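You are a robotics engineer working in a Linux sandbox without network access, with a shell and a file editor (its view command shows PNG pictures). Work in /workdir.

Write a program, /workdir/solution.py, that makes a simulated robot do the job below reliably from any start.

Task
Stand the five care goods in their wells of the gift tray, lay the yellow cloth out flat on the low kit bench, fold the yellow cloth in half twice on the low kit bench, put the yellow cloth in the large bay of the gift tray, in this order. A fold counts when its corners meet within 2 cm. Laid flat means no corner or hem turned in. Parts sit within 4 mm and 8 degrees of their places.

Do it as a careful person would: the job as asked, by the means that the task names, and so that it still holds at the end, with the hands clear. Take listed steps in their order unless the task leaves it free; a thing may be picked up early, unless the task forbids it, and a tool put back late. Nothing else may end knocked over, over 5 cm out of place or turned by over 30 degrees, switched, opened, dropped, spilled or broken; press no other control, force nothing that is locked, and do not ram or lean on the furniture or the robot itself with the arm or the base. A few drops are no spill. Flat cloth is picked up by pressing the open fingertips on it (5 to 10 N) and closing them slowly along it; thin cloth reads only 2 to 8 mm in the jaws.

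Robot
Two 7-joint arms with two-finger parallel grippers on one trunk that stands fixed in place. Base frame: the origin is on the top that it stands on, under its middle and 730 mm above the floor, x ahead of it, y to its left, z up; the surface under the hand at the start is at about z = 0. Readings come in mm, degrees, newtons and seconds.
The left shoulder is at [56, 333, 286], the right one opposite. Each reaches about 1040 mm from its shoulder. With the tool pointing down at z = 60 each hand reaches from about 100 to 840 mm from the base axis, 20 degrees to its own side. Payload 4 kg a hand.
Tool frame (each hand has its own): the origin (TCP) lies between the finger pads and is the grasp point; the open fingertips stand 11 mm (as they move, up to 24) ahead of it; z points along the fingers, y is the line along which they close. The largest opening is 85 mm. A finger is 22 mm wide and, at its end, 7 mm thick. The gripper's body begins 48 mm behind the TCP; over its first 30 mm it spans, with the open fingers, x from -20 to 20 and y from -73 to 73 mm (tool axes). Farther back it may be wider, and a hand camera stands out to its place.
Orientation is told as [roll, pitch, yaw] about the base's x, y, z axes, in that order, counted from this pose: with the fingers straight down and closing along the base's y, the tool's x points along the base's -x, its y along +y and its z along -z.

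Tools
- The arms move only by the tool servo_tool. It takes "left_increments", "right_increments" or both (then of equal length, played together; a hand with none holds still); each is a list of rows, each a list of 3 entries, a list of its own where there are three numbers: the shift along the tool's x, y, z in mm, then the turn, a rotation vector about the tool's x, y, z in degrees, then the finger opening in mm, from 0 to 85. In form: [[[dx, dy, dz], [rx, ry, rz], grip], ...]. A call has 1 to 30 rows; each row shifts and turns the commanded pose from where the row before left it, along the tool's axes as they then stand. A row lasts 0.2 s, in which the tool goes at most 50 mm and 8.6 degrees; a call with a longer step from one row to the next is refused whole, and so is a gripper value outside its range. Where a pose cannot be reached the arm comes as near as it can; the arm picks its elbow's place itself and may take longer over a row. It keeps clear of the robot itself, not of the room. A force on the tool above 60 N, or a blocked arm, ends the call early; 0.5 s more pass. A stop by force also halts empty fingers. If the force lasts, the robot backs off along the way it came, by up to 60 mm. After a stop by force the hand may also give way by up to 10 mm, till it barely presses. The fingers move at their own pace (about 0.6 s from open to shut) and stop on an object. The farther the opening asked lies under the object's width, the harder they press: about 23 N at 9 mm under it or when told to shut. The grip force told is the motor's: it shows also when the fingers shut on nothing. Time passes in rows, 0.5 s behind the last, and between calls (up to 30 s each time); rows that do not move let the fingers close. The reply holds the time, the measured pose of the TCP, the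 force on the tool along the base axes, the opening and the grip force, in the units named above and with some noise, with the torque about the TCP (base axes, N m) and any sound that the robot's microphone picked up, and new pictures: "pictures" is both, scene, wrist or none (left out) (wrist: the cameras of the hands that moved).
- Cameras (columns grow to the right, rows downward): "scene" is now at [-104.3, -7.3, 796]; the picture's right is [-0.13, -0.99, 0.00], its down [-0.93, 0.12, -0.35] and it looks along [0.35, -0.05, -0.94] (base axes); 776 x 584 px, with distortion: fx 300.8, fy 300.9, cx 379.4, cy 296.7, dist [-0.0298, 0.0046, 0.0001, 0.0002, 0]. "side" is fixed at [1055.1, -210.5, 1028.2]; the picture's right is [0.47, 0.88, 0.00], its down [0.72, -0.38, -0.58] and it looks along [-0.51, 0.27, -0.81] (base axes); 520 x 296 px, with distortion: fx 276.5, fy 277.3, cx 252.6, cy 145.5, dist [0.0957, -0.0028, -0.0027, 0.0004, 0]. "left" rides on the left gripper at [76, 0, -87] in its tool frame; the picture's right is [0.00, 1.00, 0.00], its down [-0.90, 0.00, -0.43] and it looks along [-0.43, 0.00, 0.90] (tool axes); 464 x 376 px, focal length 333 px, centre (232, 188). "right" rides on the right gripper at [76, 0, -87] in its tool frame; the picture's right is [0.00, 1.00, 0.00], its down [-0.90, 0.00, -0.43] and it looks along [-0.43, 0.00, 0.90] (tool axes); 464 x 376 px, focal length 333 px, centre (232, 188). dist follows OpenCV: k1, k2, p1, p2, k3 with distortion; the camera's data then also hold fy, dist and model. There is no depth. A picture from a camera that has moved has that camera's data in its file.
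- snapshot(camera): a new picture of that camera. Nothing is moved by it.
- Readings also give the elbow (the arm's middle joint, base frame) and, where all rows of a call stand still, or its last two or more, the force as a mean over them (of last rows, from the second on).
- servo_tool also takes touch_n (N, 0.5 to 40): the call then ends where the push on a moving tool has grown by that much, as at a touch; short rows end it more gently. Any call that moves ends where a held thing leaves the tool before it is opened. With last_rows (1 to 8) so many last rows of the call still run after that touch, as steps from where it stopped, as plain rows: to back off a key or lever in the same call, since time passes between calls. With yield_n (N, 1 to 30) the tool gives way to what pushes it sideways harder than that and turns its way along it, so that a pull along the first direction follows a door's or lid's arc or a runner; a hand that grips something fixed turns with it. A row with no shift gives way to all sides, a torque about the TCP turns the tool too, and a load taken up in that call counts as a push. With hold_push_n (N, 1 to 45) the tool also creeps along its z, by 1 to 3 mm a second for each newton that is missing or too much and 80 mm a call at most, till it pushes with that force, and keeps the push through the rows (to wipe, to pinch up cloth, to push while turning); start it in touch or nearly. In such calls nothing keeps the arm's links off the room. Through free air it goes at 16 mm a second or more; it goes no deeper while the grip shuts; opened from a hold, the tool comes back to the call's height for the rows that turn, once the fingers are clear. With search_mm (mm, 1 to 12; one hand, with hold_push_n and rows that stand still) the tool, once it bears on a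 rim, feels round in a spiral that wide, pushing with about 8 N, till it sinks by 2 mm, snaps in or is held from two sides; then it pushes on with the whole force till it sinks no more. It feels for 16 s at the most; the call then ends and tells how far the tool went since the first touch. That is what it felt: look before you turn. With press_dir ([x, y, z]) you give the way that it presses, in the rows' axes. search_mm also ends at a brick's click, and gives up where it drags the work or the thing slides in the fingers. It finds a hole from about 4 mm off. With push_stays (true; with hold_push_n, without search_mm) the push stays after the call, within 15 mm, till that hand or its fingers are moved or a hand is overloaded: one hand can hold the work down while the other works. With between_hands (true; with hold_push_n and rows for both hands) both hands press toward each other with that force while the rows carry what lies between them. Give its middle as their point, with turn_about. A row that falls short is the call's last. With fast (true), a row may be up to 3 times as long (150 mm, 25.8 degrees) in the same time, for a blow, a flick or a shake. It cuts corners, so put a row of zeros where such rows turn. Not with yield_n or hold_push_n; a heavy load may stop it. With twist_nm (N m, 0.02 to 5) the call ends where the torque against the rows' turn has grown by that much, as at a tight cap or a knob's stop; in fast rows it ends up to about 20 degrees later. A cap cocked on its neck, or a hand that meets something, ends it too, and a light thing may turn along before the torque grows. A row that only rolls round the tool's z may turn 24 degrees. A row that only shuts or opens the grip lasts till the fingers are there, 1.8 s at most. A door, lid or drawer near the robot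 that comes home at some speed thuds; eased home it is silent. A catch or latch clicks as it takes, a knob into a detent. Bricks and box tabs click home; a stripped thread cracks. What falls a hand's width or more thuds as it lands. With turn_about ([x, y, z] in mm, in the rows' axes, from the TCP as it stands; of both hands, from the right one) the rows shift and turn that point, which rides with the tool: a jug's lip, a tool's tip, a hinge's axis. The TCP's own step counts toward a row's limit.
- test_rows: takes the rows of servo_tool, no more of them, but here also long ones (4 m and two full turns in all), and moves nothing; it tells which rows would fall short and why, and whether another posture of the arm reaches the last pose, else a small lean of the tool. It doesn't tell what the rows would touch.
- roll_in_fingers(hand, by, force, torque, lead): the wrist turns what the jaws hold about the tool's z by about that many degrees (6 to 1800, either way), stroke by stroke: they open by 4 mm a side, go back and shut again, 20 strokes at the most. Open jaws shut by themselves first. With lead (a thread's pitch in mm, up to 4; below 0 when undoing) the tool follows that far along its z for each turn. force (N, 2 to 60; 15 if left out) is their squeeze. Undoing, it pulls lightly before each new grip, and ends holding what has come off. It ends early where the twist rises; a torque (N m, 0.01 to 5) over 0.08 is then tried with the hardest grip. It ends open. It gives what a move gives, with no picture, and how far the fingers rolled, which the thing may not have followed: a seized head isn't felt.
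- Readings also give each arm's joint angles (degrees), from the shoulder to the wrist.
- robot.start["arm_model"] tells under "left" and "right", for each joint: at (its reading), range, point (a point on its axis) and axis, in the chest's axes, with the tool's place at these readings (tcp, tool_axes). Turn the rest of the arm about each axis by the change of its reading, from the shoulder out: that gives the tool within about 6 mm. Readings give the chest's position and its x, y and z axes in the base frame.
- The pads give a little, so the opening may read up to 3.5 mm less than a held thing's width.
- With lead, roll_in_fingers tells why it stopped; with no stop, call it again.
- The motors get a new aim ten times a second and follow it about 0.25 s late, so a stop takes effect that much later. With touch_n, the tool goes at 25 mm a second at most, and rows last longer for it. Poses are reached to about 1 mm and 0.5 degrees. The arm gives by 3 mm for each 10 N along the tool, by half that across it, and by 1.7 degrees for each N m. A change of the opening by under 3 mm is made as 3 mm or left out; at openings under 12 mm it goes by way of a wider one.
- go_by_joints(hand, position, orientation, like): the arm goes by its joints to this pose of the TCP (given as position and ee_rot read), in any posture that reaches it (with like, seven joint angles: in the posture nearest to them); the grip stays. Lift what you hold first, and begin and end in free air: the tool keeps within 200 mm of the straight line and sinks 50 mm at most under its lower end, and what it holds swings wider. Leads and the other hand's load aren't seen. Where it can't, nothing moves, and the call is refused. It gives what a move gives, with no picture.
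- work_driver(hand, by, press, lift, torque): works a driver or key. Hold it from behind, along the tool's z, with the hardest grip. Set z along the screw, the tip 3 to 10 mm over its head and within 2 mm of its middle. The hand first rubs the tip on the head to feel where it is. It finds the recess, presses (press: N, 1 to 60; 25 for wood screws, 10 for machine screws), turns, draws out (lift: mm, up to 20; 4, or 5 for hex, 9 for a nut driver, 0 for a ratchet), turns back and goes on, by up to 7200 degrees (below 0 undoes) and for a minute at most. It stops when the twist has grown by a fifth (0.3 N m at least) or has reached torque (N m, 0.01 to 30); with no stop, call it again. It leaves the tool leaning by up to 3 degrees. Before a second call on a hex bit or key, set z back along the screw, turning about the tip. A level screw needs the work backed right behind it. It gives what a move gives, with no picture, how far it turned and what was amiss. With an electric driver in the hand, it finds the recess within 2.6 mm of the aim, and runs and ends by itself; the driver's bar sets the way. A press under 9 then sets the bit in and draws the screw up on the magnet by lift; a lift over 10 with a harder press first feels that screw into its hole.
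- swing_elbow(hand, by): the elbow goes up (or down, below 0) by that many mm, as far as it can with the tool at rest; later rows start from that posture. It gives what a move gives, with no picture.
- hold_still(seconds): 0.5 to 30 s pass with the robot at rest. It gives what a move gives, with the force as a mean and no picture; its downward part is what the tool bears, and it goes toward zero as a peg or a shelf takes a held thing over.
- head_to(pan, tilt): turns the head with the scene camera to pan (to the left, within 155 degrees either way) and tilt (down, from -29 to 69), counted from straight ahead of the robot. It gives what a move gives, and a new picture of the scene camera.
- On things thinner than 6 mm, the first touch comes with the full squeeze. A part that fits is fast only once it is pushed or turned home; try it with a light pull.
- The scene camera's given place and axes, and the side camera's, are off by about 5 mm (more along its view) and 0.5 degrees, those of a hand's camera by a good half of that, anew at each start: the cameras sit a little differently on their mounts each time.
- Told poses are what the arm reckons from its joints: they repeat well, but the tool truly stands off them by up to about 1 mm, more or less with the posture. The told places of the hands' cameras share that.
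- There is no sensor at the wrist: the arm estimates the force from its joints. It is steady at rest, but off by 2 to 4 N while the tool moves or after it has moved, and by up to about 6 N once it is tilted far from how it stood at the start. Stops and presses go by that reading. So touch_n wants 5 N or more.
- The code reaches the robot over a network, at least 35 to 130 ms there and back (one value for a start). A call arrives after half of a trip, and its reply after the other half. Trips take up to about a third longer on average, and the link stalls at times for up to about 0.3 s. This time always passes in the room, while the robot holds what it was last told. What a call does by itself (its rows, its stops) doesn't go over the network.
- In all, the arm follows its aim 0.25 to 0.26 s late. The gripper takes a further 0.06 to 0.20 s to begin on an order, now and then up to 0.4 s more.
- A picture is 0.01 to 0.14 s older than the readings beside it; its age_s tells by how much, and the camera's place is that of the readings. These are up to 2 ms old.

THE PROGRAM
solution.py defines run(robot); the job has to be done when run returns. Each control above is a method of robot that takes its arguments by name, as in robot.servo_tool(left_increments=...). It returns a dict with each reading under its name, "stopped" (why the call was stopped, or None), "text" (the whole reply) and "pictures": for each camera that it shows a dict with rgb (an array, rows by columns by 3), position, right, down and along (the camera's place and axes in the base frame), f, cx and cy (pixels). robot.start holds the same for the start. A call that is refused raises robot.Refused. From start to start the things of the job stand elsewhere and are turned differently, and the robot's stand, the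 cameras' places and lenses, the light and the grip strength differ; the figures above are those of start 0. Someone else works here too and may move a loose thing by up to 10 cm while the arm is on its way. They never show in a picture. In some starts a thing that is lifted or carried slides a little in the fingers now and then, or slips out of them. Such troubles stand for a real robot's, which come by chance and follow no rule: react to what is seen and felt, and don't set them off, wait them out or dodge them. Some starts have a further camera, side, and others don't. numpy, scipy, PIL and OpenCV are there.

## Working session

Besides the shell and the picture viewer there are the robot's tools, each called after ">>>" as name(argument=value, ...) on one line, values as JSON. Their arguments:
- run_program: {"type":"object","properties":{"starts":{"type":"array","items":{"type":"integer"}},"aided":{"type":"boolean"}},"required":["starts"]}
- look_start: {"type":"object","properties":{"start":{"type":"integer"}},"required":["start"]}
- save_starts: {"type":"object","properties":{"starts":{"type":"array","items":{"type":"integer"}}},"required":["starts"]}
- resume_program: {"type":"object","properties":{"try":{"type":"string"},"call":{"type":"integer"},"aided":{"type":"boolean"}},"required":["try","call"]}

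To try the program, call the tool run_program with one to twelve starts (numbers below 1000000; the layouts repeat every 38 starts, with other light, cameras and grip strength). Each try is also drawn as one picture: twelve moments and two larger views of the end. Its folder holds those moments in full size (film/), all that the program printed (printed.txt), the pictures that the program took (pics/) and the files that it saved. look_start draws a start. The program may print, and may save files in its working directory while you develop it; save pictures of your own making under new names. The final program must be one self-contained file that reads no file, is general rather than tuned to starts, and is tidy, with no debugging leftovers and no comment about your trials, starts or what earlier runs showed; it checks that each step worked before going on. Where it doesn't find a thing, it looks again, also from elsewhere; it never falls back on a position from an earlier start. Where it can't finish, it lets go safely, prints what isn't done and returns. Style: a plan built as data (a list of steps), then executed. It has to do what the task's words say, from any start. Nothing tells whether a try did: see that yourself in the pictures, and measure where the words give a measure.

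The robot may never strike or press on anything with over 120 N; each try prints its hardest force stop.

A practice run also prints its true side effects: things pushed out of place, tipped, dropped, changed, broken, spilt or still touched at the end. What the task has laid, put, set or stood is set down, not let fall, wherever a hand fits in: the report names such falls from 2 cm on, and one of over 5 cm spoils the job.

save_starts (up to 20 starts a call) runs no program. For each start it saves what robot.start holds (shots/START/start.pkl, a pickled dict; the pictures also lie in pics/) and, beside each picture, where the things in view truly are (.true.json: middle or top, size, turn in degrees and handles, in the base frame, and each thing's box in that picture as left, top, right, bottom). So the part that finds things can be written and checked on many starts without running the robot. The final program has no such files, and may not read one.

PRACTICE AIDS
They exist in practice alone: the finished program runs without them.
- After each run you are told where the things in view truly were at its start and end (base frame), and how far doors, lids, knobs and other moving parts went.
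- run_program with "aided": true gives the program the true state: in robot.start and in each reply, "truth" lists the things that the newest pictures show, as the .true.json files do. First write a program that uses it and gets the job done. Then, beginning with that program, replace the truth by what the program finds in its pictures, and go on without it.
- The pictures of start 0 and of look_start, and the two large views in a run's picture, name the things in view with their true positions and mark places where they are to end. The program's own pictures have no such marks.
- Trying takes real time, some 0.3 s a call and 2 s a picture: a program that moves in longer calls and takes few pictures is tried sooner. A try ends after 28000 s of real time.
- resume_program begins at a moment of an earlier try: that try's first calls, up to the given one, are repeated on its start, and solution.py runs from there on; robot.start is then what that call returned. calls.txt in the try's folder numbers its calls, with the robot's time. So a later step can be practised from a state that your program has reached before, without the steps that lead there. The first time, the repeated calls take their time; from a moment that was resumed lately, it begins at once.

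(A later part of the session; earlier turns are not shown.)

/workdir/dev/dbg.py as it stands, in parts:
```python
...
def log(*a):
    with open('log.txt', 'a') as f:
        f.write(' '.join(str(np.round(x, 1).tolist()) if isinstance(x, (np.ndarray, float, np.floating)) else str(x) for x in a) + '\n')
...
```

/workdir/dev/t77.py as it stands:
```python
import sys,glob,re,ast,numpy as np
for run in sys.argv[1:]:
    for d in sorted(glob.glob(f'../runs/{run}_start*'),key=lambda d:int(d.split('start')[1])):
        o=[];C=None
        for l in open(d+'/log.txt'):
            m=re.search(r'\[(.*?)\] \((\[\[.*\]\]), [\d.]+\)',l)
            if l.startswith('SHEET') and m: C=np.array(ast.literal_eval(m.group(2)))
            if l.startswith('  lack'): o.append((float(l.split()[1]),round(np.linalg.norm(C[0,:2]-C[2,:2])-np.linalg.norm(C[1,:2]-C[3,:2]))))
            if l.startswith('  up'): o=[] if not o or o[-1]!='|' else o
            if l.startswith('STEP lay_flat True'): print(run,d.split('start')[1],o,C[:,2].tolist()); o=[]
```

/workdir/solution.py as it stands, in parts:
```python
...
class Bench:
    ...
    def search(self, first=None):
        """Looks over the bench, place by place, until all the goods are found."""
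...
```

```bash
cd /workdir/dev; cat goods.py
```

```text
# ---------------------------------------------------------------- choosing grips

# Heights on each thing's axis at which it is gripped, and how far the fingertips may reach past that point.
GRIPS = {'tin': ((20,), (6, 9)), 'bottle': ((38, 47), (14, 9, 5)), 'dauber': ((42,), (14, 9, 5)),
         'stick': ((29,), (10, 6, 2.5)), 'block': ((20,), (9, 5, 2.5))}
FOUND = 0.24
Move = namedtuple('Move', 'merit name pick opening thickness goal place')


@functools.cache
def hand_balls(opening, held):
    """The hand as balls (x, y, z, radius) in the tool frame, with the fingertips as far ahead as they come."""
    tip = tip_length(held)
    balls = [[x, side * (opening / 2 + y), tip - 2 - back, 2]
             for back, thick in ((0, 7), (8, 7), (16, 7.5), (26, 12), (38, 17))
             for y in (2, thick - 2) for x in (-9, 0, 9) for side in (1, -1)]
    balls += [[0, side * (opening / 2 + 12), tip - 54, 14] for side in (1, -1)]
    balls += [[0, y, -68, 20] for y in (-53, -27, 0, 27, 53)] + [[-30, 0, -100, 24]]
    balls += [[78, y, -100, 22] for y in (-25, 0, 25)] + [[0, 0, z, 48] for z in range(-125, -330, -40)]
    return np.array(balls)


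def clearance(balls, poses, solids):
    """For each pose, the least gap between the balls and the solids or the bench top."""
    p, R = (np.array(part) for part in zip(*poses))
    points = p[:, None] + balls[:, :3] @ R.transpose(0, 2, 1)
    gaps = points[..., 2] + 1.5
    low, high = points.min((0, 1)) - 60, points.max((0, 1)) + 60
    for solid in solids:
        size = np.linalg.norm(solid.half)
        if (solid.p + size > low).all() and (solid.p - size < high).all():
            gaps = np.minimum(gaps, solid.distance(points))
    return (gaps - balls[:, 3]).min(1)


def lean_of(R):
    return math.degrees(math.acos(np.clip(-R[2, 2], -1, 1)))


def plumb(R):
    """The nearest orientation with the fingers straight down."""
    return turn(unit(cross(R[:, 2], -UP)) * lean_of(R)) @ R


def relative(frame_pose, pose):
    return frame_pose[1].T @ (pose[0] - frame_pose[0]), frame_pose[1].T @ pose[1]


def compose(frame_pose, pose):
    return frame_pose[0] + frame_pose[1] @ pose[0], frame_pose[1] @ pose[1]


def raised(pose, by):
    return pose[0] + UP * by, pose[1]


def backed(pose, by):
    return pose[0] - by * pose[1][:, 2], pose[1]


class Bench:
    """What is known of the bench and the things on it, and the looking that keeps it up to date."""

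    def __init__(self, arms):
        self.arms, self.mount = arms, np.zeros(6)
        self.top = self.tray = self.board = self.heap = None
        self.goods = {}

    def view(self):
        """The left camera's picture from the last move."""
        view = View(self.arms.now['pictures']['left'], self.mount, (*self.arms.pose('left'), self.arms.width('left')))
        view.raw = self.arms.now['pictures']['left'], (*self.arms.pose('left'), self.arms.width('left'))  #DBG
        return view

    def look(self, target, distance, slant, bearings):
        """Pictures of target from several sides; at bearing 0 the camera stands beyond it."""
        views, target = [], np.asarray(target, float)
        self.arms.straighten('left')
        azimuth = heading(target - self.arms.shoulder['left'])
        if self.arms.now['left_joint angles'][6] * self.arms.posture('left', target, rpy(0, 0, azimuth + 180 + bearings[0])).roll < 0:
            bearings = bearings[::-1]
        for bearing in bearings:
            poses = []
            for nearer, less, turned in itertools.product((1, 0.85, 0.7), (0, 10, 20), (1, 0.7, 1.3)):
                R = rpy(0, 25.5 - slant + less, azimuth + 180 + bearing * turned)
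                poses.append((target - R @ (nearer * distance * np.array([-0.43, 0, 0.903]) + [76, 0, -87]), R))
            pose = max(poses, key=lambda pose: min(self.arms.ease('left', *pose), 3))
            p, R = self.arms.pose('left')
            self.arms.go({'left': [(at(p, max(p[2], 135)),), (*pose, 85), (None,)]}, pictures='wrist')
            if 'left' in self.arms.now['pictures']:
                views.append(self.view())
        return views

    def others(self, without):
        return [Solid(*pose, GOODS[name].size, GOODS[name].round) for name, pose in self.goods.items() if name != without]

    def solids(self, without=None):
        solids = TRAY.solids(*self.tray) + [s for s in (self.board, self.heap) if s]
        if self.board:
            solids.append(Solid(at(self.board.p, 14), self.board.R, (32, 32, 10)))
        return solids + self.others(without)

    def well(self, name):
        return compose(self.tray, (np.array([Tray.WELLS[name][0], Tray.ROW, Tray.SEAT + GOODS[name].height / 2]), np.eye(3)))

    def seated(self, name):
        if name not in self.goods:
            return False
        p, R = relative(self.well(name), self.goods[name])
        return np.linalg.norm(p[:2]) < 3 and abs(p[2]) < 4.5 and R[2, 2] > 0.995

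    def survey(self):
        """Finds the bench and the tray, and sets the left camera's mount right by the tray's edges."""
        scene = View(self.arms.robot.start['pictures']['scene'])
        self.arms.go({'right': [(self.arms.shoulder['right'] + [280, 20, -20],)]})
        for pan in (20, -20, 50):
            self.top = find_bench(scene)
            p = find_tray([scene], self.top, self.top.p, 560, 4)[1]
            high = self.look(p + at(130 * unit((p - self.arms.shoulder['left'])[:2]), 0), 580, 3, (-80, 80))
            _, p, R = find_tray(high, self.top, p, 60, 2.5)
            views = self.look(p + R @ [0, -85, 20], 275, 20, (-125, -45, 45, 125))
            self.mount[:] = 0
            p, R, support = fit_edges(TRAY, p, R, views + high, (10, 10, 0.7, 0.1, 0.1, 3), (14, 8, 4, 3, 2, 1.5, 1.5), self.mount)
            log('tray', p, heading(R[:, 0]), support, self.mount)
            if support > 0.55:
                self.tray = p, R
                self.board = find_board(high, p, 450, 3)
                self.note_heap(high, p, 520)
                return True
            self.arms.now = self.arms.robot.head_to(pan=pan, tilt=62)
            scene = View(self.arms.now['pictures']['scene'])
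        return False

    def note_heap(self, views, middle, half):
        chart = Chart(middle, half, 12, 3)
        patch = largest_patch((chart.paint(views, lambda v: v.colour('cloth'))[0] > 0.4) & (self.top.inset(chart.points) > -20))
        if patch is not None and cv2.contourArea(patch) * chart.step ** 2 > 4000:
            self.heap = Heap(chart, cv2.fillPoly(np.zeros(chart.points.shape[:2], np.uint8), [patch], 1))

    def follow_tray(self, views):
        """Brings the tray's pose up to date, with what stands in it."""
        inside = {name: relative(self.tray, pose) for name, pose in self.goods.items() if self.seated(name)}
        freedom = (2, 2, 0.01, 0.01, 0.01, 0.6)
        p, R, support = fit_edges(TRAY, *self.tray, views, freedom, (3, 2, 1.5))
        if support < 0.4:
            _, p, R = find_tray(views, self.top, self.tray[0], 140, 2.5)
            p, R, support = fit_edges(TRAY, p + UP * self.tray[0][2], R, views, (5, 5, 0.01, 0.01, 0.01, 3), (8, 4, 3, 2, 1.5))
        log('follow', p - self.tray[0], support)
        if support >= 0.4:
            self.tray = p, R
            self.goods.update({name: compose(self.tray, pose) for name, pose in inside.items()})
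        return support >= 0.4

    def note(self, name, views, middle, radius):
        """Looks for one of the goods, in its well and within radius of middle."""
        fit, well = (0.0,), self.well(name)
        if np.linalg.norm((well[0] - middle)[:2]) < radius + 10:
            fit = refine(GOODS[name], *well, views, (1, 1, 2, 3, 3, 2), above=Tray.INSERT + 1)
        if fit[0] < 1.4 * FOUND:
            fit = max(fit, locate(name, views, middle, radius), key=lambda fit: fit[0])
        quality, p, R = (*fit, None, None)[:3]
        log('note', name, radius, round(quality, 2), *err(self, name, p, R))
        if quality < FOUND or (self.top.inset(p) < -15 and quality < 1.7 * FOUND):
            return False
        self.goods[name] = p, R
        return True

    def note_wells(self):
        """Checks what stands in the wells."""
        views = self.look(self.well('dauber')[0], 260, 30, (-100, 60))
        self.follow_tray(views)
        for name, (p, _) in list(self.goods.items()):
            if np.linalg.norm((p - self.well(name)[0])[:2]) < 20 and not self.note(name, views, self.well(name)[0], 60):
                del self.goods[name]

    def inspect(self, target):
        """A close look round a place, for all the loose goods near it."""
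        views = self.look(at(target, 20), 285, 32, (-115, 0, 115))
        for name in GOODS:
            if name not in self.goods:
                self.note(name, views, target, 160)
            elif not self.seated(name) and np.linalg.norm((self.goods[name][0] - target)[:2]) < 100:
                p = self.goods.pop(name)[0]
                self.note(name, views, p, 15) or self.note(name, views, p, 150)

    def search(self, first=None):
        """Looks over the bench, place by place, until all the goods are found."""
        middle = self.board.p if self.board else self.tray[0]
        places = [middle] + [middle + at(200 * d, 0) for d in circle(6)] + [self.tray[0] + self.tray[1] @ [x, -280, 0] for x in (120, -120)]
        for place in ([] if first is None else [first]) + [p for p in places if self.top.inset(p) > -60]:
            if len(self.goods) == len(GOODS):
                break
            views = self.look(at(place, 15), 430, 24, (-120, -40, 40, 120))
            if place is middle:
                self.board = find_board(views, middle, 200, 2) or self.board
            for name in GOODS:
                if name not in self.goods:
                    self.note(name, views, place, 250)


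class Packer:
    """Stands the goods in their wells with the left hand."""

    def __init__(self, arms, bench):
        self.arms, self.bench = arms, bench
        self.misses = dict.fromkeys(GOODS, 0)

    def holds(self, name):
        """Ways to hold a thing: merit, the tool's pose in the thing's frame, the thickness between the jaws, the side."""
        shape, (p, R) = GOODS[name], self.bench.goods[name]
        slants = (0, 15, 30) if R[2, 2] > 0.85 else (0, 15, 30, 45, 55, 65, 90)
        sides = range(0, 360, 15 if shape.round else 90)
        for height, depth, slant, sign, side in itertools.product(*GRIPS[name], slants, (1, -1), sides):
            L = turn([0, 0, side]) @ turn([0, sign * slant, 0]) @ DOWN
            lean = lean_of(R @ L)
            if lean < 56 and (slant or sign > 0) and (slant < 45 or abs((R @ L)[2, 1]) < 0.3):
                thickness = shape.size[0 if side % 180 else 1]
                merit = 0.2 * depth - 0.05 * slant - 0.04 * lean - 0.002 * max(slant - 45, 0) ** 2 - 6 * abs((R @ L)[2, 1]) * (slant > 30)
                yield merit, (UP * (height - shape.height / 2) + (depth - tip_length(thickness)) * L[:, 2], L), thickness, side

    def goals(self, name, side):
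        """Where a thing may be set down, as (kind, merit, poses): its well, or the free bench for a new grip."""
        shape, bench = GOODS[name], self.bench
        p, R = bench.well(name)
        column = np.vstack([p + UP * z + 0.6 * shape.hull @ R.T for z in (0, 20)])
        if all(solid.distance(column).min() > 0 for solid in bench.others(name)):
            yield 'well', 14, [(p, R @ turn([0, 0, yaw])) for yaw in range(0, 360, 15 if shape.round else 180)]
        spots = [bench.tray[0] + bench.tray[1] @ [x, y, 0] for y in (-245, -320) for x in (130, 40, -50)]
        spots = [s for s in spots if bench.top.inset(s) > 80 and min(o.distance(at(s, 8)[None])[0] for o in bench.solids(name)) > 75]
        yaws = [turn([0, 0, yaw]) for yaw in range(0, 360, 30)]
        yield 'stand', 6 if bench.goods[name][1][2, 2] < 0.95 else -12, [(at(s, shape.height / 2), Z) for s in spots for Z in yaws]
        if bench.goods[name][1][2, 2] < 0.5:
            lying = [Z @ turn([0, 90 * way_up, 0]) @ turn([0, 0, -side]) for Z in yaws for way_up in (1, -1)]
            yield 'lay', -3, [(at(s, -(shape.hull @ Q[2]).min()), Q) for s in spots[:2] for Q in lying]

    def best_move(self, name):
        shape, solids = GOODS[name], self.bench.solids(name)
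        p, R = self.bench.goods[name]
        if shape.round:
            R = turn([0, 0, heading(R[:, 2])]) @ turn([0, lean_of(-R), 0])
            self.bench.goods[name] = p, R
        picks = []
        for thickness, holds in itertools.groupby(sorted(self.holds(name), key=lambda h: h[2]), key=lambda h: h[2]):
            holds = [(h, compose((p, R), h[1])) for h in holds]
            holds = [(h, pose, min(self.arms.ease('left', *pose), self.arms.ease('left', *backed(pose, 70)))) for h, pose in holds]
            holds = [hold for hold in holds if hold[2] > 0]
            for play in (11, 7, 4) if holds else ():
                balls = hand_balls(thickness + 2 * play, thickness)
                gaps = np.minimum(*(clearance(balls, [backed(hold[1], by) for hold in holds], solids) for by in (0, 20)))
                picks += [(h[0] + 0.6 * min(gap, 8) + 4 * min(gap - 2, 0) + 0.3 * play + 0.06 * min(ease, 20), h, pose, thickness + 2 * play)
                          for (h, pose, ease), gap in zip(holds, gaps) if gap > -1.5]
        best, tried = None, set()
        for merit, (_, hold, thickness, side), pose, opening in sorted(picks, key=lambda pick: -pick[0]):
            kind = (round(hold[0][2]), round(hold[1][2, 2], 2), round(hold[1][2, 0], 2), 0 if shape.round else side)
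            if kind in tried or (best and merit + 18 < best.merit):
                continue
            tried.add(kind)
            for goal, bonus, targets in self.goals(name, side):
                tools = [compose(target, hold) for target in targets]
                tools = [(tool, min(self.arms.ease('left', *tool), self.arms.ease('left', *raised(tool, 60)))) for tool in tools]
                tools = [(tool, ease) for tool, ease in tools if ease > 0 and lean_of(tool[1]) < (35 if goal == 'well' else 70)]
                gaps = clearance(hand_balls(thickness + 4, thickness), [tool for tool, _ in tools], solids) if tools else []
                for (tool, ease), gap in zip(tools, gaps):
                    worth = merit + bonus + 0.7 * min(gap, 4) + 0.04 * min(ease, 30)
                    if gap > 0.3 and (not best or worth > best.merit):
                        best = Move(worth, name, pose, opening, thickness, goal, tool)
        return best

    def grasp(self, move):
        """Takes hold of the thing, if a last look finds it and its neighbours where they were."""
        arms, bench, shape = self.arms, self.bench, GOODS[move.name]
        hover = backed(move.pick, 70)
        arms.go({'left': [(at(hover[0], max(hover[0][2], 135)), hover[1], 85), hover, (None,)]}, pictures='wrist')
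        if arms.now['stopped']:
            return False
        p, R = bench.goods[move.name]
        q, _, support = fit_edges(shape, p, R, [bench.view()], (2, 2, 0.5, 1, 1, 2), (4, 3, 2, 1.5))
        log('hover', round(support, 2), q - p)
        if support < 0.3 or np.linalg.norm(q - p) > 3:
            return False
        arms.go({'left': [(None, None, move.opening), (None,), backed(move.pick, 50)]}, step=20)
        stopped = arms.go({'left': [move.pick]}, step=5, touch_n=12)
        if stopped and np.linalg.norm(arms.pose('left')[0] - move.pick[0]) > 2.5:
            show(arms, 'blocked', ['left'])
            return self.withdraw(move.opening)
        arms.go({'left': [(None, None, 0), (None,)]})
        show(arms, 'closed', ['left'])
        return abs(arms.width('left') - move.thickness + 2) < 7 or self.withdraw(move.opening)

    def withdraw(self, opening):
        self.arms.go({'left': [(None, None, opening), (None,)]})
        pose = self.arms.pose('left')
        self.arms.go({'left': [backed(pose, 12), (*backed(pose, 24), opening + 6), backed(pose, 70)]}, step=12)
        return False

    def carry(self, move, held, to):
        """Carries the thing over the others, with room for it to slide down in the fingers."""
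        arms = self.arms
        shape, solids, start = GOODS[move.name], self.bench.solids(move.name), arms.pose('left')
        load = held[0] + shape.hull @ held[1].T
        load = np.vstack([load, load + [0, 0, 22]])
        balls = np.vstack([hand_balls(move.thickness, move.thickness), np.column_stack([load, np.zeros(len(load))])])
        for lift in range(20, 200, 10):
            level = max(start[0][2] + lift, to[0][2])
            stops = [(at(start[0], level), start[1]), (at(to[0], level), to[1])]
            if min(arms.ease('left', *pose, passing=True) for pose in arms.trace('left', stops)) < 4:
                stops[1:1] = [(p, plumb(R)) for p, R in stops]
            if clearance(balls, arms.trace('left', stops), solids).min() > 8:
                break
        log('carry', lift, len(stops))
        if not arms.go({'left': [raised(start, 10)]}, step=10):
            arms.go({'left': stops + [to, (None,)]}, step=28, angle=7, pictures='wrist')
        if self.holding(move) and not arms.reached('left', to):
            log('SHORT')
            arms.go_by_joints('left', *raised(to, 110))
            arms.go({'left': [to, (None,)]}, step=28, pictures='wrist')

    def holding(self, move):
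        return self.arms.width('left') > min(move.thickness - 8, 12)

    def sense_hold(self, move, held):
        """The thing's pose in the fingers, from the picture of the last move."""
        shape, view, tool = GOODS[move.name], self.bench.view(), self.arms.pose('left')
        view.eye, view.axes = tool[1].T @ (view.eye - tool[0]), view.axes @ tool[1]
        sag = unit(-tool[1][2] * [1, 0, 1])
        slid = [(held[0] + down * sag + aside * cross(sag, [0, 1, 0]), turn([0, pitch, 0]) @ held[1])
                for down in range(0, 45, 6) for aside in (-10, -5, 0, 5, 10) for pitch in (-9, 0, 9)]
        order = np.argsort(-colour_match(shape, *map(np.array, zip(*slid)), [view], -999))
        guesses = [(held, 1.25, 4, 1)] + [(slid[i], 1, 9, 3) for i in order[:60]]
        fits = []
        for pose, trust, reach, play in guesses:
            p, R, support = fit_edges(shape, *pose, [view], (play, 0.3, play, 0.3, play, 0.3), (reach, 4, 3, 2, 1.5), above=-999)
            tilt = np.linalg.norm(turn_of(R @ held[1].T))
            fits.append((trust * support * colour_match(shape, p[None], R[None], [view], -999)[0] ** 0.3 / (1 + tilt / 100), p, R))
        quality, p, R = max(fits, key=lambda fit: fit[0])
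        t = truth(self.arms, NAMES[move.name])
        log('held', int(100 * quality), int(100 * fits[0][0]), p - held[0], turn_of(R @ held[1].T), 'true', relative(tool, (np.array(t['centre']), np.eye(3)))[0] - held[0] if t else '', t['tilt'] if t else '')
        dump(self.arms, move, held, self.bench.mount, t)
        return (p, R) if quality > 0.22 else held

    def set_down(self, move, held, target):
        """Lowers the thing onto its place, feeling for the well where it meets the rim."""
        arms = self.arms
        R = target[1] @ held[1].T
        tool = target[0] - R @ held[0], R
        arms.go({'left': [raised(tool, 30), (None,), (None,)]}, step=10)
        arms.go({'left': [raised(tool, -8)]}, step=3, touch_n=6)
        show(arms, 'down', ['left']); log('  over', arms.pose('left')[0] - tool[0])
        if move.goal == 'well' and 5 < arms.pose('left')[0][2] - tool[0][2] < 17 and self.holding(move):
            still = [[[0, 0, 0], [0, 0, 0], arms.grip['left']]] * 3
            arms.play({'left': still}, hold_push_n=8, search_mm=4, press_dir=(-R[2]).tolist())
            log('  search', arms.pose('left')[0] - tool[0], arms.now['text'].splitlines()[-1][:200])
        return arms.pose('left')[0][2] - tool[0][2] < 5

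    def shift(self, move):
        """Takes one thing to its well or to a place for a new grip."""
        arms, bench, name = self.arms, self.bench, move.name
        log('MOVE', name, move.goal, round(move.merit, 1), move.pick[0], 'lean', round(lean_of(move.pick[1])), round(lean_of(move.place[1])), move.opening)
        if not self.grasp(move):
            return False
        p, R = bench.goods.pop(name)
        planned = relative(move.pick, (p, R))
        held = relative(arms.pose('left'), (p, R))[0] * [1, 0, 1], planned[1]
        target = compose(move.place, planned)
        on_tray, landed = relative(bench.tray, target), False
        self.carry(move, held, raised(move.place, 45))
        for attempt in range(3):
            if self.holding(move) and (attempt or 'left' not in arms.now['pictures']):
                arms.go({'left': [raised(arms.pose('left'), 30), (None,)]}, step=15, pictures='wrist')
            if not self.holding(move):
                show(arms, 'lost', ['left'])
                return self.withdraw(85)
            if move.goal == 'well':
                bench.follow_tray([bench.view()])
                target = compose(bench.tray, on_tray)
            held = self.sense_hold(move, held)
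            landed = self.set_down(move, held, target)
            if landed:
                break
        self.withdraw(arms.width('left') + 6)
        bench.goods[name] = target
        return landed

    def fill_wells(self):
        bench, last = self.bench, None
        for _ in range(22):
            bench.search(last)
            waiting = [name for name in bench.goods if not bench.seated(name)]
            moves = [move for move in map(self.best_move, waiting) if move]
            if not moves:
                break
            name = max(moves, key=lambda move: move.merit - 5 * self.misses[move.name]).name
            last = bench.goods[name][0]
            bench.inspect(last)
            move = name in bench.goods and self.best_move(name)
            if not move or not self.shift(move):
                self.misses[name] += 1
            last = self.arms.pose('left')[0]
            if move and move.goal == 'well':
                bench.note_wells()
        return all(bench.seated(name) for name in GOODS)

    def check_wells(self):
        self.bench.note_wells()
        return self.fill_wells()
```

```bash
cd /workdir/runs; grep -H -B2 -A6 "^lost" 0{16,40,41,42}_start*/log.txt | grep "closed\|carry\|lost\|250\|150" | sed 's/log.txt.//; s/the held thing.*//; s/F\[.*\] w/w/' | cut -c1-150 | head -70
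```

```text
016_start0/closed t65/86 |l [375, 619, 62] [0, 0, 133] w25.6 g23 
016_start0/carry 50 88.0
016_start0/lost t67/92 |l [375, 575, 112] [0, 0, 121] w0.0 g19 stopped in row 4 (left hand): 
016_start0/note dauber 250 0.6 [374.2, 618.6, 36.2] 0 err [0.2, -0.4, 0.2] 0
016_start17/closed t187/273 |l [524, 393, 26] [0, 38, -44] w25.5 g23 
016_start17/carry 20 236.6
016_start17/lost t189/275 |l [524, 390, 97] [-2, 38, -49] w0.0 g19 stopped in row 4 (left hand): 
016_start17/note dauber 250 0.6 [507.0, 410.4, 13.1] 93 err [1.0, -1.6, -0.9] 93
016_start17/closed t224/314 |l [525, 392, 27] [0, 39, -45] w25.5 g23 
016_start17/carry 20 235.7
016_start17/closed t266/367 |l [460, 160, 51] [0, 0, 36] w25.2 g24 
016_start17/carry 120 -8.6
016_start17/lost t269/374 |l [385, 273, 171] [0, 0, 44] w0.0 g19 stopped in row 10 (left hand): 
016_start17/note dauber 250 0.5 [525.9, 127.1, 14.7] 94 err [-1.1, -3.9, 0.7] 93
016_start17/closed t414/540 |l [472, 148, 25] [0, -48, 23] w25.8 g24 
016_start17/carry 20 -206.2
016_start17/lost t416/543 |l [475, 148, 101] [-5, -48, 30] w0.0 g20 stopped in row 4 (left hand): 
016_start17/note dauber 250 0.6 [463.2, 147.9, 13.2] 93 err [-0.8, -2.1, -0.8] 93
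016_start17/closed t453/589 |l [545, 646, 29] [1, 2, -159] w50.3 g24 
016_start17/carry 90 170.6
016_start17/closed t526/673 |l [576, 167, 35] [0, 0, 60] w50.3 g24 
016_start17/carry 90 15.9
016_start17/lost t528/677 |l [471, 202, 125] [0, 0, 53] w1.4 g3 stopped in row 8 (left hand): 
016_start17/note block 250 0.7 [520.8, 183.9, 14.4] 0 err [-0.2, -2.1, -0.6] 0
016_start3/closed t233/331 |l [475, 638, 45] [0, 0, 0] w50.4 g41 
016_start3/carry 90 314.3
016_start3/lost t236/335 |l [457, 586, 136] [0, 0, -42] w7.6 g3 stopped in row 10 (left hand): 
016_start3/note block 250 0.7 [463.2, 606.7, 29.1] 13 err [-1.8, 0.7, 0.1] 14
016_start3/lost t601/754 |l [640, 241, 76] [0, 0, 60] w0.0 g30 
016_start3/note tin 250 0.4 [640.9, 239.9, 13.3] 0 err [-1.1, 0.9, 0.3] 0
016_start3/closed t636/797 |l [640, 240, 33] [0, 0, 121] w49.6 g41 
016_start3/carry 20 60.6
016_start3/closed t703/879 |l [638, 240, 32] [0, 0, 137] w49.6 g41 
016_start3/carry 20 76.7
016_start3/lost t705/884 |l [638, 240, 78] [0, 0, 121] w6.5 g3 stopped in row 5 (left hand): 
016_start3/note tin 250 0.5 [636.2, 241.2, 13.7] 0 err [-0.8, 1.2, 0.7] 0
016_start3/closed t744/924 |l [436, 351, 44] [0, -51, -136] w33.6 g40 
016_start3/carry 60 170.1
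016_start3/closed t787/972 |l [510, 118, 56] [0, 0, -148] w33.6 g41 
016_start3/carry 90 167.5
016_start3/lost t791/978 |l [479, 176, 146] [0, 0, 163] w0.0 g26 stopped in row 11 (left hand): 
016_start3/note bottle 250 0.4 [490.2, 225.3, 17.5] 91 err [-0.8, 1.3, 0.5] 90
016_start3/closed t913/1106 |l [636, 240, 36] [0, 0, 143] w49.6 g41 
016_start3/carry 120 97.9
016_start3/lost t916/1110 |l [558, 284, 156] [0, 0, 104] w2.4 g2 stopped in row 10 (left hand): 
016_start30/lost t278/366 |l [242, 536, 96] [-42, 21, 104] w0.0 g23 
016_start30/note block 250 0.8 [290.5, 601.4, 13.9] 0 err [-1.5, 1.4, 0.9] 90
016_start30/closed t463/586 |l [577, 174, 36] [0, 0, 60] w50.3 g28 
016_start30/carry 90 15.3
016_start30/lost t465/590 |l [477, 203, 125] [0, -1, 54] w0.0 g11 stopped in row 7 (left hand): 
016_start8/closed t59/92 |l [382, 530, 65] [0, 0, -62] w34.1 g24 
016_start8/carry 50 253.4
016_start8/lost t66/102 |l [400, 378, 116] [0, 0, 121] w0.0 g14 stopped in row 29 (left hand): 
016_start8/note bottle 250 0.4 [397.7, 394.5, 47.1] 0 err [0.7, -0.5, -0.9] 0
016_start8/closed t111/166 |l [370, 645, 60] [0, 0, 134] w25.2 g24 
040_start100/closed t289/483 |l [436, 506, 61] [0, 0, 80] w25.6 g40 
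040_start100/carry 110 2
040_start100/lost t292/489 |l [410, 401, 172] [0, 0, 64] w0.0 g32 stopped in row 9 (left hand): 
040_start100/note dauber 250 0.5 [424.0, 445.4, 26.7] 0 err [-0.0, 0.4, -0.3] 0
040_start89/closed t64/105 |l [537, 551, 56] [0, 0, 105] w33.5 g31 
040_start89/carry 50 2
040_start89/lost t68/114 |l [404, 313, 99] [0, 0, 45] w0.0 g20 stopped in row 13 (left hand): 
040_start89/note bottle 250 0.4 [434.7, 348.8, 46.8] 0 err [-1.3, 0.8, -1.2] 0
041_start135/closed t194/280 |l [432, 688, 45] [0, 0, -125] w50.5 g43 
041_start135/carry 90 2
041_start135/lost t199/288 |l [360, 349, 135] [0, 0, -133] w0.0 g29 stopped in row 17 (left hand): 
041_start135/note block 250 0.8 [370.9, 397.8, 20.3] 0 err [-0.1, -0.2, -0.7] 0
041_start135/closed t281/396 |l [576, 508, 32] [1, 36, -44] w33.2 g43 
041_start135/carry 80 2
041_start135/lost t284/402 |l [554, 439, 112] [-20, 23, -64] w0.0 g27 stopped in row 7 (left hand): 
```

```bash
cd /workdir/runs; grep -v "tip\|pair" 042_start168/log.txt | sed -n '/STEP lay_flat True/,$p' | cut -c1-230 | head -120
```

```text
STEP lay_flat True 420.5 144
  curl [211.5, -1.4] 1.1
  curl [359.3, -253.4] -0.6
  curl [613.7, -110.5] -0.8
  curl [466.1, 140.5] 4.3
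  plan 1024.0 [['left', 'right'], 120, 165, -90.0, 150]
  plan 52.2 [['right', 'left'], 29, 18, 90.0, 60]
  plan 0 None
  plan 497.4 [['left', 'right'], 29, 165, -90.0, 100]
  under [1.4, 2.9, -0.9, 5.4] [0.0, 0.0, 0.0, 0.0] [24.3, 0.1, 24.3, 0.0] [[211.5, -1.4], [359.3, -253.4], [613.7, -110.5], [466.1, 140.5]] [-1.0, 0.3] -1.0
 HOLD 1 [[346.0, 57.0], [479.0, -170.0]]
  plan ['left', 'right'] 120 165 -90.0
  up t454/832 |l [265, -11, 196] [0, 0, 165] F[2, -1, -2] w2.0 g19 |r [524, -79, 195] [0, 0, 165] F[-1, 0, -1] w2.0 g20 
  laid t460/870 |l [286, 66, 34] [25, 0, 165] F[1, -3, 0] w2.0 g19 |r [545, -3, 35] [25, 0, 165] F[0, 0, 1] w2.0 g20 
  SEE [395.0, -45.0]
SHEET 49 [397.8, -33.4] ([[234, -63, 1], [236, -63, 3], [521, -144, 2], [521, -140, 1]], 0.52)
 misfit [2.6, 11.2, 6.5] [3.0, 5.7, 3.2, 9.0]
STEP fold_once True 478.6 163
  plan 934.7 [['right', 'left'], 76, 90, -90, 100]
 HOLD 1 [[384.0, -87.0], [414.0, 31.0]]
  plan ['right', 'left'] 76 90 -90
  up t525/1077 |r [396, -107, 192] [0, -3, 89] F[-1, 1, 0] w6.8 g11 |l [395, 18, 193] [0, -3, -91] F[2, -1, -1] w2.4 g20 
  laid t530/1115 |r [472, -108, 33] [25, -2, 88] F[-1, 3, 1] w6.8 g12 |l [473, 18, 33] [-25, -3, -90] F[1, -2, -2] w2.8 g20 
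  SEE [395.0, -45.0]
SHEET 27 [399.9, -51.9] ([[310, -103, 1], [332, -116, 5], [349, -137, 1], [342, -126, 3]], 0.29)
 misfit [12.5, 20.5, 14.4] [6.6, 14.7, 15.1, 13.4]
STEP fold_again False 546.6 191
  SEE [399.9, -51.9]
SHEET 27 [399.7, -51.7] ([[310, -103, 1], [332, -116, 5], [349, -137, 1], [342, -126, 3]], 0.29)
 misfit [137.6, 21.2, 14.0] [6.4, 13.3, 14.1, 12.4] 0
  try hang 54
  plan 0 None
  try peel 16
  plan 475.2 [['left'], -158, -105, 0.0, 60]
 HOLD 1 [[336.0, -88.0]]
  plan ['left'] -158 -105 0.0
  up t594/1265 |l [460, 189, 443] [0, 0, 75] F[1, -1, 0] w2.4 g20 
  laid t600/1298 |l [346, -223, 29] [0, 0, 75] F[1, -1, 1] w2.4 g20 
  SEE [395.0, -45.0]
SHEET 40 [372.0, -79.4] ([[341, -249, 7], [365, -239, 1], [485, 12, 1], [473, -26, 1]], 0.42)
 misfit [135.4, 27.2, 14.0] [28.5, 7.4, 8.8, 7.3] 0
  try hang 22
  plan 550.5 [['right', 'left'], 63, 45, -90.0, 60]
 HOLD 1 [[378.0, -175.0], [452.0, -31.0]]
  plan ['right', 'left'] 63 45 -90.0
  up t634/1397 |r [330, -111, 330] [0, 0, 135] F[2, 3, -1] w2.4 g20 |l [460, 18, 330] [0, 0, 135] F[-3, -3, -1] w2.0 g20 stopped in row 4 (right hand): the force on the tool changed
  laid t642/1443 |r [420, -193, 29] [1, 0, 135] F[-1, 0, 2] w2.4 g20 |l [542, -69, 29] [-1, 0, 135] F[0, -2, -1] w2.0 g20 
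  SEE [395.0, -45.0]
SHEET 48 [445.4, -118.8] ([[401, -275, 3], [391, -270, 13], [597, -65, 1], [393, -107, 1]], 0.51)
 misfit [148.1, 28.1, 23.7] [23.3, 37.6, 4.0, 27.5] 0
  try hang 110
  plan 597.4 [['right', 'left'], 44, 45, -90.0, 60]
 HOLD 1 [[424.0, -227.0], [554.0, -101.0]]
  plan ['right', 'left'] 44 45 -90.0
  up t684/1571 |r [326, -115, 329] [0, 0, 135] F[2, 1, -1] w3.2 g20 |l [466, 25, 329] [0, 0, 135] F[0, -3, -2] w2.0 g20 
  laid t692/1618 |r [414, -194, 28] [0, 0, 135] F[1, -1, -1] w3.2 g20 |l [543, -66, 28] [0, 0, 135] F[1, 0, 0] w2.0 g20 
  SEE [395.0, -45.0]
SHEET 52 [442.7, -109.0] ([[405, -266, 1], [396, -258, 4], [604, -54, 1], [343, -62, 1]], 0.55)
 misfit [165.1, 59.2, 25.3] [10.4, 99.0, 7.0, 26.2] 0
  try hang 55
  plan 528.5 [['right', 'left'], 177, 150, -90.0, 60]
 HOLD 1 [[550.0, -34.0], [383.0, -26.0]]
  plan ['right', 'left'] 177 150 -90.0
  up t735/1741 |r [482, -95, 329] [0, 0, -120] F[-1, 2, -1] w2.8 g5 |l [308, 5, 329] [0, 0, 60] F[2, -2, -1] w2.4 g7 
  laid t743/1781 |r [533, 15, 29] [0, 0, -120] F[0, 0, 1] w2.4 g5 |l [377, 104, 30] [0, 0, 60] F[1, -1, 0] w2.4 g7 
  SEE [395.0, -45.0]
SHEET 85 [392.8, -17.7] ([[198, -38, 1], [423, -193, 23], [598, 31, 1], [336, 146, 2]], 0.87)
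 misfit [38.0, 9.4, 12.7] [4.2, 4.9, 14.7, 7.0] 0
  try hang 172
  plan 189.6 [['left', 'right'], 55, 105, 90.0, 60]
 HOLD 1 [[326.0, 118.0], [238.0, -5.0]]
  plan ['left', 'right'] 55 105 90.0
  up t785/1881 |l [372, 40, 330] [1, 0, -165] F[3, -8, -2] w2.0 g19 |r [417, -129, 329] [-1, 0, -165] F[-2, 7, -1] w2.0 g20 stopped in row 4 (left hand): the force on the tool changed 
  laid t793/1917 |l [258, 6, 30] [-1, 0, -165] F[0, -5, 5] w2.0 g20 |r [304, -158, 28] [1, 0, -165] F[-1, 4, 1] w2.0 g20 
  SEE [395.0, -45.0]
SHEET 84 [385.3, -38.3] ([[274, -205, 1], [545, -119, 20], [471, 153, 1], [231, -5, 4]], 0.87)
 misfit [58.4, 8.1, 10.9] [18.0, 4.4, 5.6, 16.4] 1
  try hang 129
  plan 599.5 [['right', 'left'], 15, 15, -90.0, 60]
 HOLD 1 [[327.0, -168.0], [490.0, -124.0]]
  plan ['right', 'left'] 15 15 -90.0
  up t834/2025 |r [304, -69, 328] [0, 0, 105] F[0, 1, -1] w11.6 g20 |l [486, -21, 329] [0, 0, 105] F[0, -2, 1] w2.0 g20 
  laid t842/2069 |r [346, -184, 30] [0, 0, 105] F[0, 1, 0] w11.6 g19 |l [508, -139, 29] [0, 0, 105] F[0, 0, -1] w2.0 g20 
  SEE [395.0, -45.0]
SHEET 87 [395.3, -80.4] ([[287, -248, 1], [568, -169, 2], [508, 61, 1], [232, -20, 6]], 0.89)
 misfit [27.1, 3.1, 3.9] [7.9, 5.0, 6.5, 4.0] 0
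  try hang 168
  plan 490.9 [['right', 'left'], 106, 150, -90.0, 60]
 HOLD 1 [[542.0, -119.0], [500.0, 32.0]]
  plan ['right', 'left'] 106 150 -90.0
  up t889/2186 |r [475, -89, 329] [0, 0, -120] F[-3, 2, -1] w2.0 g20 |l [315, 2, 329] [0, 0, 60] F[5, -5, -1] w2.4 g7 stopped in row 4 (left hand): the force on the tool changed 
  laid t897/2223 |r [533, 15, 30] [1, 0, -120] F[1, 0, 2] w2.0 g20 |l [381, 100, 29] [0, 0, 60] F[1, 0, 0] w2.4 g6 
  SEE [395.0, -45.0]
SHEET 83 [410.5, -42.4] ([[454, -231, 1], [593, 28, 9], [409, 124, 1], [251, -115, 6]], 0.87)
 misfit [52.2, 10.1, 6.5] [8.3, 4.6, 4.7, 18.0] 1
  try hang 179
  plan 552.2 [['right', 'left'], 62, 45, -90.0, 60]
 HOLD 1 [[466.0, -168.0], [549.0, -12.0]]
  plan ['right', 'left'] 62 45 -90.0
  up t938/2317 |r [330, -111, 328] [0, 0, 135] F[0, 1, -1] w11.6 g19 |l [462, 21, 329] [0, 0, 135] F[0, -3, -2] w11.2 g20 
  laid t946/2346 |r [421, -189, 29] [0, 0, 135] F[0, 0, 0] w11.6 g19 |l [538, -70, 29] [0, 0, 135] F[0, -1, -2] w11.2 g19 
STEP lay_flat False 953.2 346
```

```bash
cd /workdir/runs; for d in 042_start* 041_start{117,142} 040_start{81,89,94,96,91}; do echo "$d $(grep -B4 'STEP fold_again' $d/log.txt | grep 'SHEET\|misfit' | sed 's/SHEET .* (//' | tr '\n' ' ' | cut -c1-170)"; done; grep -h "under\|lack" 042_start175/log.txt; grep -h bulge 042*/log.txt | tr '\n' ' '; python3 ../dev/t77.py 2>/dev/null; cd ../dev; python3 t77.py 042
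```

```text
042_start152 [[531, -136, 3], [528, -128, 1], [240, -71, 1], [246, -74, 6]], 0.51)  misfit [2.5, 5.3, 3.1] [2.0, 2.0, 2.4, 8.1] [[337, -125, 1], [335, -116, 2], [326, -122, 3], [332, 
042_start156 [[332, -120, 1], [327, -113, 2], [326, -119, 6], [329, -113, 13]], 0.27)  misfit [1.4, 1.8, 1.1] [7.2, 11.0, 12.1, 4.6] 
042_start158 [[360, -140, 1], [341, -122, 1], [340, -128, 2], [336, -128, 3]], 0.26)  misfit [3.6, 8.6, 7.9] [15.3, 7.3, 21.9, 12.4] 
042_start161 [[336, -118, 1], [329, -117, 2], [325, -119, 6], [332, -115, 15]], 0.27)  misfit [0.7, 4.2, 2.8] [7.0, 11.7, 13.4, 5.1] 
042_start168 [[310, -103, 1], [332, -116, 5], [349, -137, 1], [342, -126, 3]], 0.29)  misfit [12.5, 20.5, 14.4] [6.6, 14.7, 15.1, 13.4] 
042_start171 [[340, -118, 1], [332, -114, 2], [326, -121, 4], [328, -122, 5]], 0.27)  misfit [3.0, 4.2, 2.8] [6.6, 11.6, 12.7, 4.0] 
042_start173 [[337, -124, 1], [329, -116, 3], [324, -121, 7], [329, -123, 8]], 0.27)  misfit [4.0, 5.2, 3.6] [8.0, 11.3, 11.7, 13.5] 
042_start174 [[336, -120, 1], [332, -114, 1], [327, -116, 1], [330, -118, 4]], 0.27)  misfit [1.8, 3.1, 1.9] [6.3, 11.8, 12.7, 7.9] 
042_start175 [[327, -119, 1], [325, -118, 1], [333, -122, 3], [338, -123, 1]], 0.27)  misfit [4.2, 5.4, 4.0] [7.0, 11.5, 11.4, 14.1] 
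042_start176 [[517, -142, 2], [518, -138, 1], [234, -57, 1], [234, -63, 7]], 0.52)  misfit [2.2, 6.6, 3.0] [5.7, 3.1, 5.0, 8.4] [[336, -127, 1], [331, -119, 1], [325, -121, 2], [328, 
042_start178 [[335, -122, 1], [329, -114, 1], [327, -121, 1], [332, -120, 4]], 0.27)  misfit [4.2, 5.3, 3.6] [10.7, 9.9, 12.1, 12.9] 
042_start185 [[337, -126, 1], [331, -118, 1], [325, -123, 3], [330, -122, 7]], 0.27)  misfit [1.2, 1.9, 2.0] [6.5, 11.4, 11.5, 5.9] 
041_start117 [[351, -132, 1], [349, -124, 1], [331, -126, 1], [333, -125, 5]], 0.27)  misfit [3.1, 5.3, 4.8] [3.9, 6.6, 18.2, 12.8] 
041_start142 [[328, -120, 1], [326, -116, 3], [320, -121, 5], [323, -122, 7]], 0.27)  misfit [2.2, 3.7, 2.7] [7.4, 11.6, 12.4, 4.8] 
040_start81 [[522, -144, 3], [519, -141, 1], [233, -57, 1], [245, -63, 9]], 0.51)  misfit [4.2, 6.7, 5.8] [4.1, 2.1, 2.9, 8.9] [[335, -124, 1], [328, -122, 2], [327, -125, 3], [338, 
040_start89 [[335, -118, 1], [330, -115, 2], [325, -119, 3], [329, -120, 6]], 0.27)  misfit [1.9, 1.6, 1.5] [6.4, 9.7, 10.5, 4.1] 
040_start94 [[344, -126, 1], [334, -124, 2], [330, -123, 3], [335, -123, 8]], 0.27)  misfit [1.1, 2.8, 1.8] [4.6, 11.0, 11.8, 6.8] 
040_start96 [[339, -125, 1], [333, -119, 2], [329, -120, 3], [331, -120, 9]], 0.27)  misfit [1.8, 3.8, 3.3] [7.5, 10.7, 11.4, 7.6] 
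040_start91 [[335, -121, 1], [331, -115, 2], [327, -120, 3], [333, -114, 22]], 0.27)  misfit [2.1, 4.7, 3.5] [7.5, 10.6, 11.3, 8.6] 
  lack 14.0
  lack 15.3
  lack 4.7
  under [5.6, 0.7, -3.2, 5.5] [0.0, 0.0, 0.0, 0.0] [8.6, 0.1, 8.6, 0.2] [[202.0, -89.4], [459.4, -233.9], [598.9, 22.8], [345.7, 165.9]] [-1.0, -0.3] -1.0
  bulge 3.3   bulge 6.3   bulge 6.9   bulge 4.8   bulge 6.0   bulge 5.8   bulge 6.2   bulge 6.3   bulge 5.4   bulge 9.3   bulge 5.1 042 152 [(11.0, 21), (6.6, 9)] [1, 1, 1, 5]
042 156 [(11.9, 20), (7.8, 5)] [2, 1, 1, 11]
042 158 [(12.0, 2), (12.1, -12)] [1, 1, 1, 1]
042 161 [(7.2, 14), (10.5, 8), (7.4, 0)] [1, 1, 1, 12]
042 168 [(23.3, 26), (9.1, -1)] [3, 1, 1, 1]
042 171 [(14.9, 15), (5.8, -1)] [1, 1, 1, 2]
042 173 [(11.9, 11), (7.6, 1)] [2, 1, 1, 3]
042 174 [(22.3, 20), (9.0, -3)] [3, 1, 1, 1]
042 175 [(14.0, -9), (15.3, 12), (4.7, -2)] [1, 1, 1, 7]
042 176 [(21.1, 17), (6.7, -3)] [1, 1, 1, 6]
042 178 [(11.6, -4), (13.3, 10)] [1, 1, 1, 1]
042 185 [(23.2, 28), (7.8, 1)] [1, 1, 1, 2]
```

```bash
cd /workdir/dev; export OMP_NUM_THREADS=1; cat > t80.py <<'E'
import sys,glob,re,ast,numpy as np
rows=[]
for run in sys.argv[1:]:
    for d in sorted(glob.glob(f'../runs/{run}_start*'),key=lambda d:int(d.split('start')[1])):
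        C=None;cur=None;n=-1
        for l in open(d+'/log.txt'):
            if l.startswith('  SEE'): n+=1
            m=re.search(r'\[(.*?)\] \((\[\[.*\]\]), [\d.]+\)',l)
            if l.startswith('SHEET') and m: C=np.array(ast.literal_eval(m.group(2)))
            if l.startswith(' misfit'): mf=[ast.literal_eval(x) for x in re.findall(r'\[.*?\]',l)]
            m=re.match(r'STEP (fold_again|pack) (True|False) ([\d.]+)',l)
            if m:
                e=np.linalg.norm(C[:,None]-C,axis=-1).max()
                if m.group(1)=='fold_again':
                    if e<100: cur=[max(mf[1]),f'{run}_start'+d.split('start')[1],n,mf,f'B{e:.0f}'+('' if m.group(2)=='True' else '!')]; rows.append(cur)
                else: cur.append(f'P{e:.0f}'+('' if m.group(2)=='True' else '!'))
for r in sorted(rows): print(*r)
E
python3 t80.py 037 038 039 040 041 042
```

```text
10.2 039_start14 4 [[3.1, 5.2, 3.8], [4.4, 10.2, 8.5, 4.5]] B11 P9
10.5 040_start89 5 [[1.9, 1.6, 1.5], [6.4, 9.7, 10.5, 4.1]] B10 P9
10.6 039_start36 7 [[4.2, 3.6, 2.2], [6.9, 9.1, 10.6, 10.2]] B9 P5
10.8 039_start0 5 [[2.1, 3.0, 1.5], [7.7, 10.8, 10.5, 6.7]] B11 P7
11.3 038_start14 6 [[4.5, 6.3, 5.0], [4.4, 11.3, 10.8, 10.2]] B24 P18
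11.3 040_start91 7 [[2.1, 4.7, 3.5], [7.5, 10.6, 11.3, 8.6]] B22 P21
11.3 042_start152 6 [[1.6, 3.8, 2.9], [8.0, 4.1, 11.2, 11.3]] B12 P11
11.4 040_start96 5 [[1.8, 3.8, 3.3], [7.5, 10.7, 11.4, 7.6]] B12 P8
11.5 039_start12 4 [[4.1, 6.5, 4.4], [4.9, 5.7, 11.4, 11.5]] B15 P16
11.5 042_start185 5 [[1.2, 1.9, 2.0], [6.5, 11.4, 11.5, 5.9]] B13 P8
11.6 037_start10 8 [[1.2, 5.2, 3.8], [10.7, 8.1, 11.6, 11.6]] B13 P8
11.6 041_start120 16 [[18.4, 11.1, 8.6], [9.7, 7.0, 11.6, 11.3]] B25!
11.6 041_start135 20 [[2.0, 4.1, 1.8], [8.4, 11.6, 11.6, 10.4]] B16 P10
11.7 040_start78 8 [[6.3, 7.0, 3.3], [11.0, 7.6, 11.7, 11.3]] B20 P9
11.8 040_start94 5 [[1.1, 2.8, 1.8], [4.6, 11.0, 11.8, 6.8]] B14 P8
11.8 042_start176 7 [[3.2, 5.8, 3.4], [11.2, 6.9, 10.7, 11.8]] B13 P9
12.0 041_start125 6 [[1.8, 2.8, 1.4], [6.6, 12.0, 12.0, 5.0]] B11 P12
12.1 039_start37 5 [[4.2, 7.4, 4.4], [10.4, 7.5, 11.6, 12.1]] B17 P13
12.1 039_start8 6 [[1.6, 2.9, 2.5], [5.4, 7.7, 11.7, 12.1]] B17 P17
12.1 040_start81 7 [[9.1, 5.9, 5.0], [9.6, 5.2, 8.0, 12.1]] B14 P14
12.1 041_start147 7 [[2.0, 2.7, 1.8], [5.8, 12.0, 12.1, 5.2]] B11 P30
12.1 042_start156 6 [[1.4, 1.8, 1.1], [7.2, 11.0, 12.1, 4.6]] B14 P14
12.3 038_start12 6 [[2.8, 4.9, 3.2], [11.5, 4.2, 11.1, 12.3]] B25 P60
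12.4 041_start142 5 [[2.2, 3.7, 2.7], [7.4, 11.6, 12.4, 4.8]] B9 P11
12.5 039_start7 5 [[3.5, 3.2, 2.0], [5.5, 11.8, 12.5, 5.8]] B10 P9
12.5 041_start120 29 [[2.2, 4.4, 2.3], [12.5, 8.3, 11.1, 11.0]] B19 P22
12.6 037_start5 7 [[5.3, 4.9, 4.5], [7.5, 5.7, 11.2, 12.6]] B27 P25
12.6 040_start111 5 [[5.9, 5.4, 4.0], [11.0, 7.1, 12.5, 12.6]] B13 P7
12.7 040_start77 12 [[1.8, 5.0, 2.7], [8.1, 11.6, 12.7, 10.5]] B11 P13
12.7 041_start130 7 [[5.3, 5.5, 3.7], [5.4, 10.9, 12.3, 12.7]] B17 P30
12.7 042_start171 5 [[3.0, 4.2, 2.8], [6.6, 11.6, 12.7, 4.0]] B15 P9
12.7 042_start174 5 [[1.8, 3.1, 1.9], [6.3, 11.8, 12.7, 7.9]] B10 P10
12.9 038_start30 7 [[1.0, 1.8, 1.3], [3.9, 11.0, 12.9, 4.1]] B14 P78
12.9 042_start178 8 [[4.2, 5.3, 3.6], [10.7, 9.9, 12.1, 12.9]] B10 P6
13.0 039_start27 5 [[0.7, 2.6, 1.7], [5.1, 12.2, 13.0, 5.8]] B11 P8
13.1 040_start107 8 [[5.2, 5.0, 3.6], [8.3, 12.8, 13.1, 11.8]] B19 P12
13.2 038_start22 5 [[1.7, 3.1, 1.6], [4.6, 8.5, 12.6, 13.2]] B13 P25
13.4 042_start161 6 [[0.7, 4.2, 2.8], [7.0, 11.7, 13.4, 5.1]] B15 P17
13.5 042_start173 5 [[4.0, 5.2, 3.6], [8.0, 11.3, 11.7, 13.5]] B15 P10
13.7 041_start133 11 [[4.0, 7.5, 5.5], [11.9, 11.2, 11.8, 13.7]] B33 P44
13.8 037_start33 6 [[6.7, 9.7, 6.8], [13.8, 8.9, 9.6, 12.6]] B26 P22
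14.1 037_start29 10 [[3.5, 5.9, 3.6], [7.2, 12.5, 14.1, 4.1]] B11 P18
14.1 042_start175 8 [[4.2, 5.4, 4.0], [7.0, 11.5, 11.4, 14.1]] B14 P17
14.2 037_start4 6 [[7.4, 8.5, 6.2], [6.8, 6.8, 14.2, 12.4]] B24 P10
14.3 040_start85 25 [[13.9, 16.7, 14.1], [9.5, 12.0, 14.3, 11.2]] B42!
14.6 041_start114 15 [[4.9, 8.2, 8.0], [14.4, 8.4, 11.2, 14.6]] B18 P15
14.7 040_start100 14 [[2.6, 6.6, 5.3], [8.0, 12.1, 13.8, 14.7]] B13 P24
14.8 038_start27 7 [[5.3, 9.6, 8.2], [14.5, 14.8, 10.1, 12.9]] B23 P65!
14.9 038_start8 7 [[3.9, 3.9, 2.6], [11.4, 11.2, 9.7, 14.9]] B38 P13
15.1 042_start168 5 [[12.5, 20.5, 14.4], [6.6, 14.7, 15.1, 13.4]] B52!
15.4 037_start24 6 [[4.7, 10.1, 7.0], [8.7, 11.5, 15.4, 11.8]] B10 P10
15.6 041_start137 17 [[4.7, 2.3, 1.5], [15.6, 13.5, 10.9, 12.5]] B15 P8
16.2 037_start35 5 [[2.4, 3.5, 2.9], [6.8, 12.4, 12.5, 16.2]] B16 P15
16.7 040_start86 6 [[7.0, 11.6, 7.8], [4.0, 11.4, 16.7, 7.8]] B14 P9
17.5 037_start31 8 [[16.4, 13.0, 10.8], [17.2, 9.0, 12.0, 17.5]] B26!
17.7 040_start85 5 [[14.3, 10.2, 7.1], [17.2, 8.0, 12.2, 17.7]] B19!
17.8 039_start17 5 [[5.4, 9.0, 5.4], [5.2, 11.7, 17.8, 4.0]] B11 P10
18.1 041_start114 4 [[13.6, 12.3, 8.8], [14.5, 4.1, 8.8, 18.1]] B18!
18.2 041_start117 5 [[3.1, 5.3, 4.8], [3.9, 6.6, 18.2, 12.8]] B21 P18
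18.4 041_start140 7 [[3.2, 7.3, 4.6], [11.4, 6.6, 18.4, 11.5]] B14 P28
18.7 037_start28 5 [[2.3, 3.6, 2.3], [4.9, 8.3, 18.7, 12.9]] B11 P12
18.9 038_start36 7 [[9.8, 13.9, 9.5], [15.2, 4.1, 18.9, 14.5]] B20 P17
19.9 038_start0 6 [[9.7, 13.8, 11.3], [19.9, 5.1, 7.1, 11.2]] B30 P56!
20.6 041_start135 5 [[8.7, 12.4, 8.1], [6.5, 12.4, 20.6, 18.8]] B15 P17!
21.9 042_start158 7 [[3.6, 8.6, 7.9], [15.3, 7.3, 21.9, 12.4]] B27 P13
23.8 041_start137 6 [[26.2, 20.7, 17.0], [15.3, 4.2, 23.8, 19.8]] B79!
24.2 041_start133 5 [[15.4, 9.0, 5.4], [24.2, 5.5, 9.3, 18.4]] B31!
29.4 037_start16 7 [[6.9, 11.1, 11.0], [11.9, 5.6, 29.4, 17.4]] B57 P58!
29.7 038_start17 5 [[19.5, 21.4, 19.7], [29.7, 5.0, 12.0, 19.3]] B78!
```

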